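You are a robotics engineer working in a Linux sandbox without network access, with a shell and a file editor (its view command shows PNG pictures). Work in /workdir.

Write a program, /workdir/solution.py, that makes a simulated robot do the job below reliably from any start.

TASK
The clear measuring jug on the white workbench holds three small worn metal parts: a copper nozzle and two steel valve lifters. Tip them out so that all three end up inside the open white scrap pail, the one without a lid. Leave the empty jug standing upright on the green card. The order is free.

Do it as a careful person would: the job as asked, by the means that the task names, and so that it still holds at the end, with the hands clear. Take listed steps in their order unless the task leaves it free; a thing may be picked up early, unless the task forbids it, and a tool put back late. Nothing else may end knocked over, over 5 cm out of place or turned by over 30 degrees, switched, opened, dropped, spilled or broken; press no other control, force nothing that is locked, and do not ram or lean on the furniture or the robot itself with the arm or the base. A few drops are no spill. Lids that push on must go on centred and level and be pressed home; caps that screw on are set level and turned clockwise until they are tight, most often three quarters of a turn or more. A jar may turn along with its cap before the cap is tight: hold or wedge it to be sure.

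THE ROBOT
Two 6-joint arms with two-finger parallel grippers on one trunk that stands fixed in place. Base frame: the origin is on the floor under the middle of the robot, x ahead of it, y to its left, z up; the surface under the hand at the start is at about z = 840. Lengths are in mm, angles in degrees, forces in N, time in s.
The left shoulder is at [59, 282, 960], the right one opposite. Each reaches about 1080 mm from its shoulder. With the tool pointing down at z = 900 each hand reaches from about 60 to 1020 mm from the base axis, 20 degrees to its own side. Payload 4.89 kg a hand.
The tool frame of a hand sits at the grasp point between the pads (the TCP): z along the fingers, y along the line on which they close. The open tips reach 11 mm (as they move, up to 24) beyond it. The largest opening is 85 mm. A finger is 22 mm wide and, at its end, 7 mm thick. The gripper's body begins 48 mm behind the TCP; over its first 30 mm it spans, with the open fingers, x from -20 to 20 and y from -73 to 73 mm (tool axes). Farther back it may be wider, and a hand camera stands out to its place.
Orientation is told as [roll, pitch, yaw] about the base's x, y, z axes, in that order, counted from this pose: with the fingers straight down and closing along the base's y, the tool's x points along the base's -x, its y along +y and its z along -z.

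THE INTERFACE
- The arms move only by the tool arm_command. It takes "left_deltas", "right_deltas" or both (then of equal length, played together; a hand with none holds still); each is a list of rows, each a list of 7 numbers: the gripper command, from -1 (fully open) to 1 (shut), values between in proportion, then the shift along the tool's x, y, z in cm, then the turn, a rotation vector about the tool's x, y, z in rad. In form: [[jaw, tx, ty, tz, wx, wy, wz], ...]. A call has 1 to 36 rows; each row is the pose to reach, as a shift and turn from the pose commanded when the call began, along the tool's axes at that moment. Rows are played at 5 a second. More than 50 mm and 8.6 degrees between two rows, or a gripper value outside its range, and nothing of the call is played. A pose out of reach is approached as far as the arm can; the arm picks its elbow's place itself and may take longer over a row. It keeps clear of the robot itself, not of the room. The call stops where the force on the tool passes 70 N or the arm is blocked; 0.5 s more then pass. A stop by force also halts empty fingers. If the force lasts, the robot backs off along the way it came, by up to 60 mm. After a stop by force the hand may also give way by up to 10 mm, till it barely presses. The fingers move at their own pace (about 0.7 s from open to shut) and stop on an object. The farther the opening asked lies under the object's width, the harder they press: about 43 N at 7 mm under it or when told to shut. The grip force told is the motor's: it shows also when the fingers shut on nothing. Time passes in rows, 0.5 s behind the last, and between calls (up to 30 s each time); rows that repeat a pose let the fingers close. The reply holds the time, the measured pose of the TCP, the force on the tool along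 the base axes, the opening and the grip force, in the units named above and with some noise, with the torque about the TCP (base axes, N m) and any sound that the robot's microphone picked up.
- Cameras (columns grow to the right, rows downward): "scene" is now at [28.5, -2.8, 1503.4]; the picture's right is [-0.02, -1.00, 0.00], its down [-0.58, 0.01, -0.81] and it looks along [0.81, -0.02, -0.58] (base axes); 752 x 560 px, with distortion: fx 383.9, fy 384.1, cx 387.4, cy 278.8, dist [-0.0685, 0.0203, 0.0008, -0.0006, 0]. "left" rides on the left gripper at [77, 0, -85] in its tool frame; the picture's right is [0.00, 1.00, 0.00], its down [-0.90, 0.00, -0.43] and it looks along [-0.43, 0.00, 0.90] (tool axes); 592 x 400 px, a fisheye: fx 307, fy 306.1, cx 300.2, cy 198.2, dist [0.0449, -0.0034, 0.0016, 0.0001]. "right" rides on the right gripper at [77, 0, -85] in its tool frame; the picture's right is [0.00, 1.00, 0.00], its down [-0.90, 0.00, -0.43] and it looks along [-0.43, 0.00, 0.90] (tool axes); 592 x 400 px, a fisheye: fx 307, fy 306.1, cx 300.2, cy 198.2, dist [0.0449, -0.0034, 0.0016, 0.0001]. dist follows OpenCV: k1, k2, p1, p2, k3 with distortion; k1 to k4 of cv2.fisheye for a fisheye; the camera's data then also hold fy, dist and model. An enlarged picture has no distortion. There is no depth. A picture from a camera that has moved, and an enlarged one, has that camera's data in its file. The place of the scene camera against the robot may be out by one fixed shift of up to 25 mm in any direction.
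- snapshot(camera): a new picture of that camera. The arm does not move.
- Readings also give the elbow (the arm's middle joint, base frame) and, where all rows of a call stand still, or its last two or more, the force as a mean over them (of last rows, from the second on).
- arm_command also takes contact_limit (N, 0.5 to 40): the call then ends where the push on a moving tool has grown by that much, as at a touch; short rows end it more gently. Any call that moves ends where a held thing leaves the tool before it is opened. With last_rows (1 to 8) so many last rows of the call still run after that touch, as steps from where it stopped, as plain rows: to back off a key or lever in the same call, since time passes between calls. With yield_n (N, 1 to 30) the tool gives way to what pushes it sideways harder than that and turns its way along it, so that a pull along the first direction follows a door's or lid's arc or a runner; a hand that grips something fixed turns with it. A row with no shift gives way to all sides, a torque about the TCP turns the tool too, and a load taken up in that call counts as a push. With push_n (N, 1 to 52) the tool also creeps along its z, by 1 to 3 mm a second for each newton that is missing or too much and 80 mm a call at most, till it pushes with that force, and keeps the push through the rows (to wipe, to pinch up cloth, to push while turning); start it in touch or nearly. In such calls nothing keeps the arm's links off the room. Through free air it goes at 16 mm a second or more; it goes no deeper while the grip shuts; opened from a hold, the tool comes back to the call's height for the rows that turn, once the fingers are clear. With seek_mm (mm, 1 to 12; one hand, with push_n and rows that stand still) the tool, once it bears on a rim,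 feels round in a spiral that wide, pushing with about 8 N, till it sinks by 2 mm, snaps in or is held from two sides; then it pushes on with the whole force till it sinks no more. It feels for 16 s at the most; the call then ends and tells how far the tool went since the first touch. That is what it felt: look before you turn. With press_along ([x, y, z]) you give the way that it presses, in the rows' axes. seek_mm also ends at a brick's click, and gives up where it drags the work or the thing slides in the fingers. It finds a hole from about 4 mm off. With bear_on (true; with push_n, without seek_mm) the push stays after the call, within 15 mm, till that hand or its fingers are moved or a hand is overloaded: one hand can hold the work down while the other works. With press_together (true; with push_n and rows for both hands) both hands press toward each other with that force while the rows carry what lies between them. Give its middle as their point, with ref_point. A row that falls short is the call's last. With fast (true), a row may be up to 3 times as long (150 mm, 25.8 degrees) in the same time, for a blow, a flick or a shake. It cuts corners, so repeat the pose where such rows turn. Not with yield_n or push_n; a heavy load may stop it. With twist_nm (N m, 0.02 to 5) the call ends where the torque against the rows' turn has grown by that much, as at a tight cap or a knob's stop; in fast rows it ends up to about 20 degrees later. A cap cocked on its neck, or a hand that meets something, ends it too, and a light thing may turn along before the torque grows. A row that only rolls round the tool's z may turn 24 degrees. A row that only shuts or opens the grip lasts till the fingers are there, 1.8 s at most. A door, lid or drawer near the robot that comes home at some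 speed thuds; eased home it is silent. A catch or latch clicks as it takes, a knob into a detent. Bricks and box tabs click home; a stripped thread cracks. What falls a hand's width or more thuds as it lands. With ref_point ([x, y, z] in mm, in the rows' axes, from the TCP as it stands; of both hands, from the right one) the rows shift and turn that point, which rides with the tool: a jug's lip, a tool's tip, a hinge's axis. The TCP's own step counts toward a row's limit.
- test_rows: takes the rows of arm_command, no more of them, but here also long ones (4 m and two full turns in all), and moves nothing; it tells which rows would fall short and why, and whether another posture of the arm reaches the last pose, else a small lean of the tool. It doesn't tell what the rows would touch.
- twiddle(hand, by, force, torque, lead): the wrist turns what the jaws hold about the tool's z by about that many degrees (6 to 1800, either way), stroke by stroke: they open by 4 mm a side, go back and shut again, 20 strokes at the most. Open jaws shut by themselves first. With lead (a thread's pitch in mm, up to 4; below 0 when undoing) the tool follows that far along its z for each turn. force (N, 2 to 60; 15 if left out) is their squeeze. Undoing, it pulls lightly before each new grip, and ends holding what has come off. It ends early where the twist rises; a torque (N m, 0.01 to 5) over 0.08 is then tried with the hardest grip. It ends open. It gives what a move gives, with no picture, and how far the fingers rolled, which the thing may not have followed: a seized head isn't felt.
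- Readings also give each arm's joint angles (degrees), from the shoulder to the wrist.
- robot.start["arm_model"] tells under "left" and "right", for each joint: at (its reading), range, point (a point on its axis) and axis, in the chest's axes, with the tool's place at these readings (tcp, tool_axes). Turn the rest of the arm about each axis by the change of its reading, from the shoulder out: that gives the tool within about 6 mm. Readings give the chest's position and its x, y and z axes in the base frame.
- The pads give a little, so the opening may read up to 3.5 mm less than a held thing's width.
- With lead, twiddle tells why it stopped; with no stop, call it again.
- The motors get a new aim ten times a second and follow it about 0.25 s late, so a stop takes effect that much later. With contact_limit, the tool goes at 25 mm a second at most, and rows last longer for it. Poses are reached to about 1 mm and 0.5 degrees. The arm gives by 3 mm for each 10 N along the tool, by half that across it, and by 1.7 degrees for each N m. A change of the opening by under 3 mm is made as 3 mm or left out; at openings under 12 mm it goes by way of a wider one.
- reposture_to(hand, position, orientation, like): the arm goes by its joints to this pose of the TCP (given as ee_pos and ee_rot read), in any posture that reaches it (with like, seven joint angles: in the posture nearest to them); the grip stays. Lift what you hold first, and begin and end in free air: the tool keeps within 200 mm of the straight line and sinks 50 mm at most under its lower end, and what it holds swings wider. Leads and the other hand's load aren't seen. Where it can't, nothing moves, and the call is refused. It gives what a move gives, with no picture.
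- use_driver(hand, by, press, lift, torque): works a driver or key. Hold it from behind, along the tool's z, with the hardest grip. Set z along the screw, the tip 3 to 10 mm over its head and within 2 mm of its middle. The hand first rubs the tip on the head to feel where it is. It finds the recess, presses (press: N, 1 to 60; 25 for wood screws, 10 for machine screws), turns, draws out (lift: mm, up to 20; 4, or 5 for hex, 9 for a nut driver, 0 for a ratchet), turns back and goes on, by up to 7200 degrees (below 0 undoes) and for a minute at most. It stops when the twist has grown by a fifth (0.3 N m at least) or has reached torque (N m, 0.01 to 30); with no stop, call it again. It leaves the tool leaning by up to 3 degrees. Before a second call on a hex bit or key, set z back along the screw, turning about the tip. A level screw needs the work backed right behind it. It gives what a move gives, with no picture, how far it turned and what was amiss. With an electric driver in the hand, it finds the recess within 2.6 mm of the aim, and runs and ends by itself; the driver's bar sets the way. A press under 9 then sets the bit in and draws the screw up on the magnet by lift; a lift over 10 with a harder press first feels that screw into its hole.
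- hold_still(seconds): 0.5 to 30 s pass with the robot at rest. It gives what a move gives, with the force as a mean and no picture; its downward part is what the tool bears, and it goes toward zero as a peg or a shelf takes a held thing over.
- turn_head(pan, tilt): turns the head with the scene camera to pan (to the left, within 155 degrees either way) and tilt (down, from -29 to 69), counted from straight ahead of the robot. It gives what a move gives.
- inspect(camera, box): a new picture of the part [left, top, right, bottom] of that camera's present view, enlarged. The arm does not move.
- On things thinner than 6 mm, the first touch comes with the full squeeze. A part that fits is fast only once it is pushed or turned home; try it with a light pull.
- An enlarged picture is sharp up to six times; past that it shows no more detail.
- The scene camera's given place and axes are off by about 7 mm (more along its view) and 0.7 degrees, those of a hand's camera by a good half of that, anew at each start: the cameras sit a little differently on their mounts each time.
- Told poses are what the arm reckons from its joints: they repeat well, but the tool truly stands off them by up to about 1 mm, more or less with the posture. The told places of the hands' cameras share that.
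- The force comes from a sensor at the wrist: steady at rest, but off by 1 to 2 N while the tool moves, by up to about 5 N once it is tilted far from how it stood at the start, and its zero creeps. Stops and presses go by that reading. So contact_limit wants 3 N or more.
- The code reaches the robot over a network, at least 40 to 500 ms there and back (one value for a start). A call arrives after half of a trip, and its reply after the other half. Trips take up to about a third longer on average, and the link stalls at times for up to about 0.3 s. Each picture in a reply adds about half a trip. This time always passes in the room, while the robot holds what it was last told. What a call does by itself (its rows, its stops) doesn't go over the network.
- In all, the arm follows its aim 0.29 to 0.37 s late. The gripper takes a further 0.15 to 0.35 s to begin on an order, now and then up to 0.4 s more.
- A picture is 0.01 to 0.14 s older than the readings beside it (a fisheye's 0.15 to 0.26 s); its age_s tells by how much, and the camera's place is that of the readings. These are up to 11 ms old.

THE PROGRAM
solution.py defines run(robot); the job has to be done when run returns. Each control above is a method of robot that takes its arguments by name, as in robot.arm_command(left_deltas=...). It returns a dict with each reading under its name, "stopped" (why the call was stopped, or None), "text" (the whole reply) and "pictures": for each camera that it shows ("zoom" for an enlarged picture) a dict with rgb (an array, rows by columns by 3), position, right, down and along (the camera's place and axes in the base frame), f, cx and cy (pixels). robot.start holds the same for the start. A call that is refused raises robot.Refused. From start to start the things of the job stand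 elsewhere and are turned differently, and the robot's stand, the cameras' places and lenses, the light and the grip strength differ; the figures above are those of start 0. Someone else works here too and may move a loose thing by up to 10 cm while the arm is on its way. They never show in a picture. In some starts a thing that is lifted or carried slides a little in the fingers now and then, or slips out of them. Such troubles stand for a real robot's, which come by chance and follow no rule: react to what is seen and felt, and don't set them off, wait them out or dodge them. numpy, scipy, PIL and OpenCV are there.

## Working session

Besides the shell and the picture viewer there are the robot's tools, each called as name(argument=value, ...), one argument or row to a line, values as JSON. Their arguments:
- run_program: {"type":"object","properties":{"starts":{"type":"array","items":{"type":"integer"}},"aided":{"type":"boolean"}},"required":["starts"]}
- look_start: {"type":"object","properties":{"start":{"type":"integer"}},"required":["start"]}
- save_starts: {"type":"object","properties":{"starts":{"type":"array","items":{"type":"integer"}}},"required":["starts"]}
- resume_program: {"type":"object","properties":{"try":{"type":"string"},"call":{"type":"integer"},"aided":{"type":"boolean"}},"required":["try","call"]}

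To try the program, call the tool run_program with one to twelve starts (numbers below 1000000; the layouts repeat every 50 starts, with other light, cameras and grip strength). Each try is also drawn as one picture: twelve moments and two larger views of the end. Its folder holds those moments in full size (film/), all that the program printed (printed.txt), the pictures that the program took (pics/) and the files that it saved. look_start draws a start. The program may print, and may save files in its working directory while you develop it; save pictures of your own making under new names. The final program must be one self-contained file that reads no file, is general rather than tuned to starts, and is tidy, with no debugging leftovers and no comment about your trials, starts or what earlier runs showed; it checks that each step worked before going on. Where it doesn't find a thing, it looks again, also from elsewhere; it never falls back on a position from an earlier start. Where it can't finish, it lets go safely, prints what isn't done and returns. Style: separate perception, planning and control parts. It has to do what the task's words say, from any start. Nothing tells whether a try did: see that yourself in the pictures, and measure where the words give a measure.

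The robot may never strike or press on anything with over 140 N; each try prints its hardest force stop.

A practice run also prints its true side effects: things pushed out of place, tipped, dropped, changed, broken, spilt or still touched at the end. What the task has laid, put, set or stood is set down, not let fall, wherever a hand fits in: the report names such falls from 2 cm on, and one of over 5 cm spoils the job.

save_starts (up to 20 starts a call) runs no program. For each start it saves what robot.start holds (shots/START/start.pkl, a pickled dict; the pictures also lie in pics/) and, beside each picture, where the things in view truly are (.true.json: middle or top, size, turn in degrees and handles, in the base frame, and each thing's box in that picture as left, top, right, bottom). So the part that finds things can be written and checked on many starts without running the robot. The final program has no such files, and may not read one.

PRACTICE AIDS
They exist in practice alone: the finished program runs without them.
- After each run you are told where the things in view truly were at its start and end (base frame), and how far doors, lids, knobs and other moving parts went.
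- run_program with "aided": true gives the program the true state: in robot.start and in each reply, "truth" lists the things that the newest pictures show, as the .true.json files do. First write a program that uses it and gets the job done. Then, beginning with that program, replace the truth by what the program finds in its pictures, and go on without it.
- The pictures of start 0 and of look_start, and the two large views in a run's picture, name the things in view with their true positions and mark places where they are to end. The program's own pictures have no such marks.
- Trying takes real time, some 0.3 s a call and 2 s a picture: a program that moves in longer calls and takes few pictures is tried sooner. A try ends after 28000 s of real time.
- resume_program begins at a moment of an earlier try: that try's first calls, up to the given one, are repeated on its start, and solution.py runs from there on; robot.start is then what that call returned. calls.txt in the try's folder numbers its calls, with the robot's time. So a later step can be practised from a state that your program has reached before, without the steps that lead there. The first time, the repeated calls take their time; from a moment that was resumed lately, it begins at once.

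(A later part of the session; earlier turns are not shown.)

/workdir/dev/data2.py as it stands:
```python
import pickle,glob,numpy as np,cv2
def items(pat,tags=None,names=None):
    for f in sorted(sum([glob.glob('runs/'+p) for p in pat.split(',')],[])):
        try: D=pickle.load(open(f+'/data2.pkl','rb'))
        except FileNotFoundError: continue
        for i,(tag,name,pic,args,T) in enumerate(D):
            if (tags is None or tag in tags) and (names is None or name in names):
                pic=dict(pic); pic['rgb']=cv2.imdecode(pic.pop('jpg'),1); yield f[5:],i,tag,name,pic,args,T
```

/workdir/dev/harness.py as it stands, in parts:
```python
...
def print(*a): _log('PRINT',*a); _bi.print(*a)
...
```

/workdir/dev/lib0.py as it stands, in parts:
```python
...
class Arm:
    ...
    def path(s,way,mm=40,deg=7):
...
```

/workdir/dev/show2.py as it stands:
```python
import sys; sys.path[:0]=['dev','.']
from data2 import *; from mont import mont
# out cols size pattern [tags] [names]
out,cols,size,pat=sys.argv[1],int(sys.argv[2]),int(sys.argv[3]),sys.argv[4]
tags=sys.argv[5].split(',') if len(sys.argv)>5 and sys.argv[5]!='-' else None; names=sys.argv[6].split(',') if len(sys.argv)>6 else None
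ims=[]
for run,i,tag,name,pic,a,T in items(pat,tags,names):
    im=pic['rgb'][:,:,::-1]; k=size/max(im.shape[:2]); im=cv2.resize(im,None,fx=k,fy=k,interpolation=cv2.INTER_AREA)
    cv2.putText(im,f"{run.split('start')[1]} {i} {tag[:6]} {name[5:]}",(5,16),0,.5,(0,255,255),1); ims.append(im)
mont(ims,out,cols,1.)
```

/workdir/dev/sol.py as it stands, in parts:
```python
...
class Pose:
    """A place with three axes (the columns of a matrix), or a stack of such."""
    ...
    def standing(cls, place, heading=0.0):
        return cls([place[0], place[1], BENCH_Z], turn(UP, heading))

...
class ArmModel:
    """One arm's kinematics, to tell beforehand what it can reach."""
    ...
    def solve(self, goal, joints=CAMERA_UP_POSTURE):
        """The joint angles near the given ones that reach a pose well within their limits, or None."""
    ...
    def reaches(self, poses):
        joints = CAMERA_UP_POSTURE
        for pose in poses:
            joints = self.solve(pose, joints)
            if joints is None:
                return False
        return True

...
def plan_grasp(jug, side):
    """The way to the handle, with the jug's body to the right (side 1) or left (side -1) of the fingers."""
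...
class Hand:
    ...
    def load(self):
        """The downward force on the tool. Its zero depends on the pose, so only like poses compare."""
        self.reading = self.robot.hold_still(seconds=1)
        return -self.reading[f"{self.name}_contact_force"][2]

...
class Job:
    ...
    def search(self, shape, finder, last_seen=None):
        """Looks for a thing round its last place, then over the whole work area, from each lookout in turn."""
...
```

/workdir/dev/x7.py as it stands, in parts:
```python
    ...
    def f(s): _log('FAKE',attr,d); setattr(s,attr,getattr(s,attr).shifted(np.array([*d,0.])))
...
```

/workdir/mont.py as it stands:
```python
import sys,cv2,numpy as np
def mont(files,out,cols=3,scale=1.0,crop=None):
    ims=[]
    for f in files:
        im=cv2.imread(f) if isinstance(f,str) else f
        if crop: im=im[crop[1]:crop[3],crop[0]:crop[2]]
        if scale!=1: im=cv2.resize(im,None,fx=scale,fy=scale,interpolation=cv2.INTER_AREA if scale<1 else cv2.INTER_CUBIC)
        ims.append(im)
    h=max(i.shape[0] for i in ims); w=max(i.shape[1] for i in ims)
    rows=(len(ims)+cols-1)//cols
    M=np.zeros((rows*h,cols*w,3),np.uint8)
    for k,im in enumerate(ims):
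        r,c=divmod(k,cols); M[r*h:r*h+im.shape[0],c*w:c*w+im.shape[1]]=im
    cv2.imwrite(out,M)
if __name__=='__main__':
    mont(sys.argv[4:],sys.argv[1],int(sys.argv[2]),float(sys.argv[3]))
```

```bash
cd /workdir; sed -n '/^take_jug/,$p' runs/023_start104/log.txt | cut -c1-170 | head -32; head -40 runs/023_start104/calls.txt | tail -16 | tr '\n' ';'; echo; sed -n '/^take_jug/,/load/p' runs/023_start102/log.txt | cut -c1-150; grep -h -A3 check_result runs/023_start100/log.txt | grep dark; python3 - <<'E'
import cv2,glob
from mont import mont
a=sorted(glob.glob('runs/023_start104/film/*'))[:6]+sorted(glob.glob('runs/023_start102/film/*'))[2:8]
print([x.split('/')[-1] for x in a])
mont([cv2.resize(cv2.imread(x),None,fx=.55,fy=.55,interpolation=cv2.INTER_AREA) for x in a],'v/f.png',4,1.)
E
```

```text
take_jug t 55.7
   find_jug 0.55 [755.6 160.1] errH(own) [-1.   1.4] yaw -0.5 z 6.8 (0.4s)
   find_jug 0.58 [758.6 160.5] errH(own) [-2.8 -3.5] yaw -2.0 z 1.5 (0.1s)
  !! take_jug Mishap('the handle slipped from the fingers')
PRINT Trying again: the handle slipped from the fingers.
recover t 80.9
take_jug t 86.9
   find_jug NONE   (0.3s)
   find_pail 0.66 [968.1  16.9] err [ -6.9 -11.1] z 4.5 (0.3s)
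   find_jug NONE   (0.4s)
   find_jug NONE   (0.5s)
   find_jug NONE   (0.6s)
   find_jug 0.44 [919.6 378.9] errH(own) [-163.6   75.1] yaw -124.0 z 26.2 (0.6s)
   find_jug NONE   (0.3s)
   find_jug 0.41 [1012.4  332.8] errH(own) [-199.    58.4] yaw -149.0 z -81.0 (0.6s)
   find_jug NONE   (0.3s)
   find_jug 0.39 [912.7 138.8] errH(own) [230.9  40.7] yaw -39.5 z -50.2 (0.7s)
   find_jug NONE   (0.4s)
   find_jug 0.46 [917.4 371.6] errH(own) [268.2 197.7] yaw -9.5 z 28.5 (0.6s)
   find_jug NONE   (0.3s)
   find_jug 0.38 [909.1 374.3] errH(own) [297.2 164.6] yaw 2.0 z 26.2 (0.6s)
   find_jug 0.37 [931.6 430.5] errH(own) [329.2 218.7] yaw 0.0 z 1.5 (0.3s)
   find_jug NONE   (0.3s)
  .. arm_command t 138.2  ['left hand out of reach, approached as far as the arm can: row 3 (row 3: joint 4 at its end (1 is at the shoulder); short by 11.0 mm and 0.0 de
  !! take_jug Mishap("the left hand didn't reach its goal (it fell short)")
PRINT Trying again: the left hand didn't reach its goal (it fell short).
recover t 138.2
take_jug t 145.6
   find_jug NONE   (0.3s)
  .. arm_command t 151.2  ['left hand out of reach, approached as far as the arm can: row 3 (row 3: joint 4 at its end (1 is at the shoulder); short by 10.0 mm and 0.0 de
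  !! take_jug Mishap("the left hand didn't reach its goal (it fell short)")
PRINT Trying again: the left hand didn't reach its goal (it fell short).
25 26.0 s arm_command;26 26.2 s snapshot;27 26.6 s inspect;28 29.6 s arm_command;29 29.9 s snapshot;30 30.2 s inspect;31 32.7 s arm_command;32 33.0 s snapshot;33 33.3 s inspect;34 35.3 s turn_head;35 35.5 s snapshot;36 35.9 s inspect;37 40.6 s arm_command;38 40.8 s snapshot;39 41.2 s inspect;40 43.7 s arm_command;
take_jug t 21.9
   find_jug 0.60 [718.7 193.4] errH(own) [-0.9  4. ] yaw -0.5 z 6.8 (0.4s)
   find_jug 0.62 [724.4 195.2] errH(own) [-3.6 -0.4] yaw 0.0 z 0.8 (0.2s)
FAKE pail (-50, 85)
pour t 44.1
   find_held_jug 0.35 [558.9 187.9] slide [2.2, -0.0, 1.2, -0.0, -4.5, -4.6] errH [ 6.7  0.  -1. ] errC [ 6.2 -0.9 -0.8] tilt 1.5/2 (0.2s)
  .. arm_command t 56.0  ['heard: thud']
   find_pail 0.67 [942.8  59.7] err [ 2.8 -4.3] z 4.5 (0.2s)
   find_pail 0.63 [943.8  58.7] err [ 3.8 -5.3] z 3.0 (0.2s)
   find_pail 0.66 [943.2  58.5] err [ 3.2 -5.5] z 3.7 (0.2s)
    load 2.1 gap 9.6 40.3 [939.5, 181.6, 1206.3] F [-2.0, -0.7, -2.1] T [-0.05, 0.36, 0.07] t 65.8
   darkness 0.20
['00_0s.png', '01_6s.png', '02_14s.png', '03_33s.png', '04_47s.png', '05_67s.png', '02_10s.png', '03_15s.png', '04_22s.png', '05_38s.png', '06_56s.png', '07_74s.png']
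```

View /workdir/v/f.png

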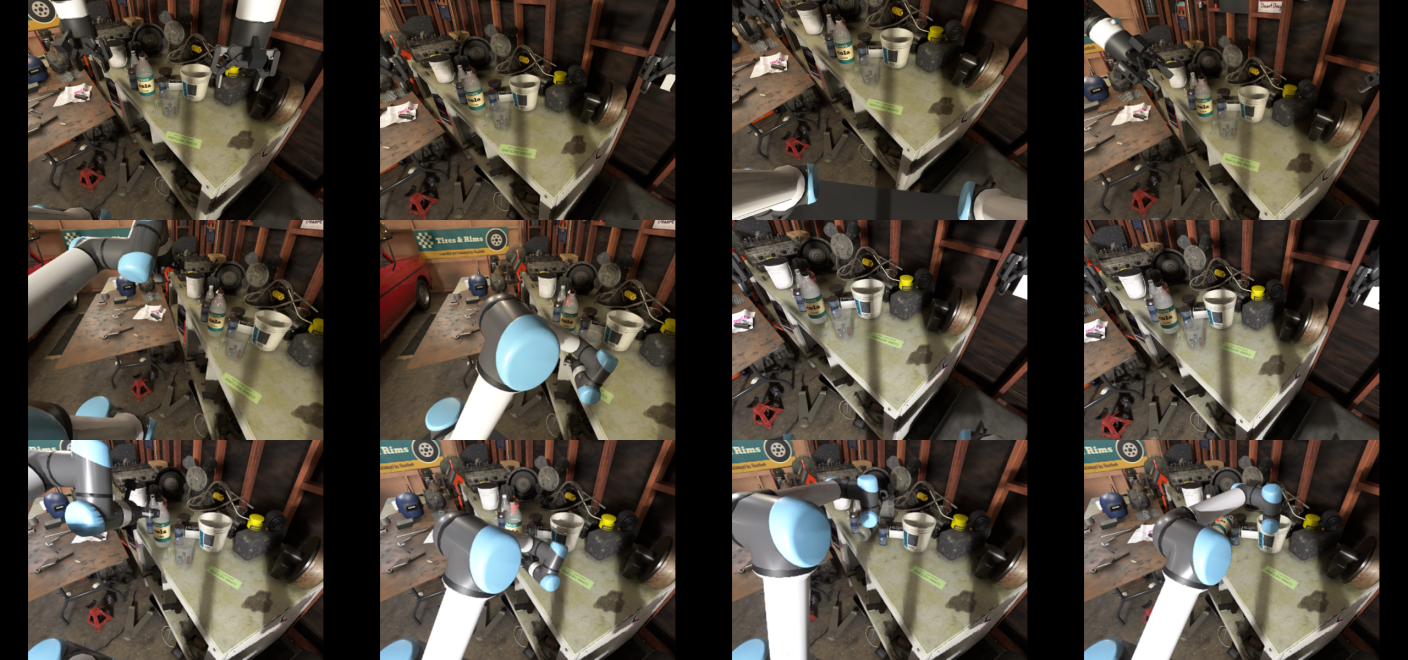

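```bash
cd /workdir; sed -n '/^prepare/,/^take_jug/p' runs/023_start104/log.txt | cut -c1-110; grep -h dark runs/023_start100/log.txt; python3 dev/show2.py v/pl.png 6 280 '023_start104' - find_jug
```

```text
prepare t None
   find_pail 0.71 [970.  31.] err [-5.  3.] z -16.5 (0.4s)
   find_pail 0.70 [972.  32.] err [-3.  4.] z -16.5 (0.2s)
   find_card 0.65 [547.7  66.7] err [-10.3   6.7] z 0.0 (1.4s)
   find_card 0.66 [544.4  66.6] err [-13.6   6.6] z 0.0 (0.3s)
   find_jug 0.38 [877.5 132.8] errH(own) [306.1 -25. ] yaw -155.5 z -28.5 (0.7s)
   find_jug NONE   (0.4s)
   find_jug 0.45 [ 459.6 -365. ] errH(own) [-265.   526.1] yaw -10.5 z 20.2 (0.5s)
   find_jug NONE   (0.3s)
   find_jug 0.38 [ 909.7 -209.2] errH(own) [-156.3 -422.2] yaw -77.5 z 21.8 (0.6s)
   find_jug NONE   (0.3s)
   find_jug NONE   (0.6s)
   find_jug 0.39 [1128.3  780.6] errH(own) [-608.9   -5.1] yaw 96.0 z -84.8 (0.6s)
   find_jug NONE   (0.4s)
   find_jug 0.39 [762.  159.6] errH(own) [-6.  -0.9] yaw 0.5 z -3.0 (0.5s)
   find_jug 0.50 [760.9 158.2] errH(own) [-6.1  2.6] yaw 1.5 z 0.0 (0.2s)
take_jug t 55.7
   darkness 2.08
   darkness 0.20
```

View /workdir/v/pl.png

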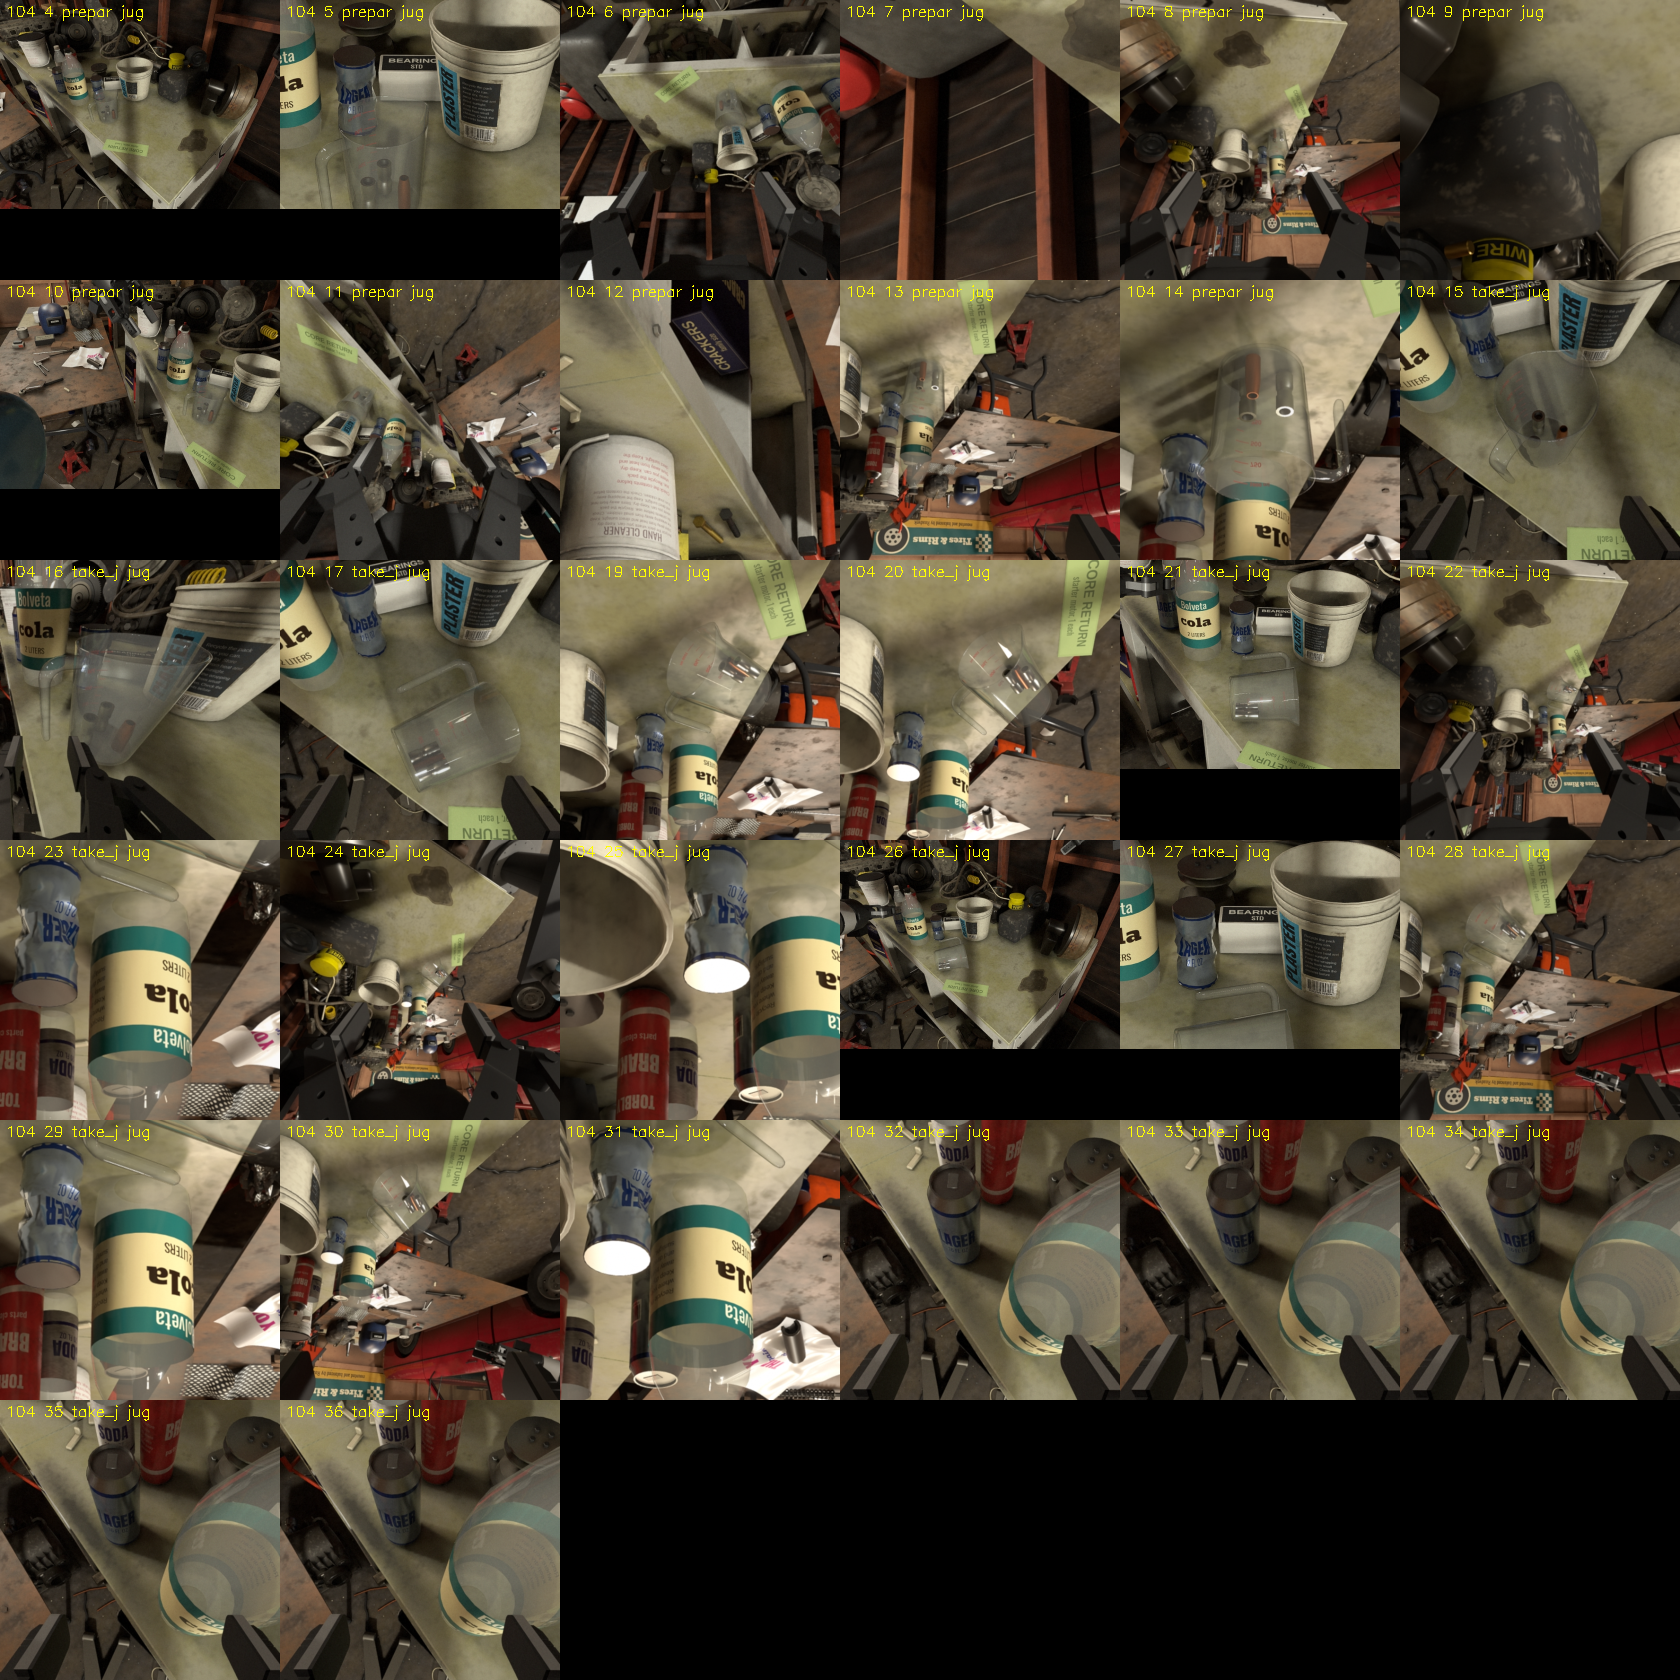

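```bash
cd /workdir; cat > dev/h5.py <<'E'
import sys,glob,re,numpy as np
from collections import defaultdict
S=defaultdict(list)
for d in sorted(sum([glob.glob('runs/'+p) for p in sys.argv[1].split(',')],[])):
    tag='';n=defaultdict(int)
    for l in open(d+'/log.txt'):
        if l[0]!=' ': tag=l.split()[0]; n=defaultdict(int); continue
        w=l.split()
        if w[0].startswith('find_') and w[0]!='find_held_jug':
            k=(w[0],tag,min(n[w[0]],2)); n[w[0]]+=1
            if w[1]=='NONE': S[k].append((0,0,0)); continue
            e=np.array(re.search(r'err\S* \[(.*?)\]',l).group(1).split(),float); S[k].append((float(w[1]),np.hypot(*e),float(re.search(r' z (\S+)',l).group(1))))
for k in sorted(S):
    Q=np.array(S[k]); print(k,len(Q),'lowest',np.sort(Q[:,0])[:5],'med %.2f'%np.median(Q[:,0]),'err max %.0f'%Q[:,1].max(),'z %.0f..%.0f'%(Q[:,2].min(),Q[:,2].max()))
E
python3 dev/h5.py '012_*,013_*,016_*,021_*,022_*'
cat > dev/h6.py <<'E'
import sys,pickle; sys.path[:0]=['dev']
from sol import *
st=pickle.load(open('shots/0/start.pkl','rb')); M={n:ArmModel(st,n) for n in('left','right')}
for y in range(350,50,-50):
    print(y,[''.join(str(int(M['left'].reaches(plan_grasp(Pose.standing((x,y),h),1)))) for h in(110,135,160)) for x in range(600,901,50)])
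m=M['left']; np.set_printoptions(precision=0,suppress=True)
for p in((720,200),(661,138),(620,200)):
  print(p,[m.solve(g) for g in plan_grasp(Pose.standing(p,135),1)])
E
python3 dev/h6.py
```

```text
('find_card', 'check_result', 0) 47 lowest [0.49 0.65 0.66 0.67 0.68] med 0.74 err max 8 z 0..0
('find_card', 'prepare', 0) 47 lowest [0.68 0.69 0.71 0.71 0.71] med 0.78 err max 44 z 0..0
('find_card', 'prepare', 1) 46 lowest [0.7  0.7  0.73 0.75 0.75] med 0.84 err max 46 z 0..0
('find_card', 'stand_on_card', 0) 47 lowest [0.73 0.79 0.8  0.8  0.8 ] med 0.85 err max 12 z 0..0
('find_card', 'stand_on_card', 1) 47 lowest [0.7  0.71 0.71 0.72 0.72] med 0.79 err max 12 z 0..0
('find_card', 'stand_on_card', 2) 8 lowest [0.66 0.73 0.78 0.8  0.81] med 0.81 err max 12 z 0..0
('find_jug', 'check_result', 0) 47 lowest [0.5  0.53 0.54 0.54 0.55] med 0.61 err max 7 z -2..3
('find_jug', 'prepare', 0) 47 lowest [0.37 0.39 0.4  0.41 0.41] med 0.44 err max 47 z -40..-4
('find_jug', 'prepare', 1) 46 lowest [0.51 0.51 0.52 0.52 0.54] med 0.59 err max 37 z -32..-1
('find_jug', 'take_jug', 0) 47 lowest [0.49 0.49 0.5  0.5  0.5 ] med 0.57 err max 7 z -10..10
('find_jug', 'take_jug', 1) 47 lowest [0.5  0.54 0.55 0.55 0.55] med 0.59 err max 12 z -4..3
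('find_pail', '[', 0) 7 lowest [0.54 0.62 0.63 0.65 0.67] med 0.65 err max 7 z 3..9
('find_pail', '[-0.3', 0) 1 lowest [0.63] med 0.63 err max 3 z 6..6
('find_pail', '[-0.4', 0) 1 lowest [0.62] med 0.62 err max 3 z 9..9
('find_pail', '[-0.8', 0) 1 lowest [0.65] med 0.65 err max 4 z 6..6
('find_pail', '[25.1', 0) 1 lowest [0.69] med 0.69 err max 5 z 8..8
('find_pail', 'pour', 0) 47 lowest [0.61 0.61 0.61 0.62 0.63] med 0.67 err max 19 z -3..12
('find_pail', 'pour', 1) 47 lowest [0.61 0.63 0.63 0.64 0.64] med 0.67 err max 20 z -4..12
('find_pail', 'pour', 2) 48 lowest [0.   0.51 0.52 0.58 0.6 ] med 0.67 err max 19 z -4..14
('find_pail', 'prepare', 0) 47 lowest [0.68 0.68 0.69 0.69 0.69] med 0.74 err max 42 z -24..12
('find_pail', 'prepare', 1) 46 lowest [0.66 0.66 0.66 0.66 0.66] med 0.70 err max 38 z -20..6
350 ['110', '110', '110', '110', '110', '110', '110']
300 ['110', '110', '110', '110', '110', '110', '110']
250 ['110', '110', '110', '110', '110', '110', '110']
200 ['100', '110', '110', '110', '110', '110', '110']
150 ['100', '100', '100', '110', '110', '110', '110']
100 ['100', '100', '100', '100', '110', '110', '110']
(720, 200) [array([  28.,   16.,    0.,  101.,   -0., -145.,   23.]), array([  26.,   24.,    0.,  107.,   16., -144.,   21.]), array([  19.,   27.,    0.,  104.,   19., -137.,   17.]), array([  23.,   37.,    0.,   89.,    1., -154.,   33.])]
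(661, 138) [array([  39.,   20.,    0.,   97.,  -11., -155.,   35.]), array([  38.,   28.,    0.,  104.,    6., -153.,   32.]), array([  29.,   28.,    0.,  104.,   14., -146.,   24.]), None]
(620, 200) [array([  36.,    9.,    0.,  110.,   -4., -152.,   30.]), array([  34.,   18.,    0.,  118.,   15., -150.,   28.]), array([  24.,   19.,    0.,  117.,   22., -142.,   20.]), array([  28.,   31.,    0.,  102.,    0., -158.,   40.])]
```

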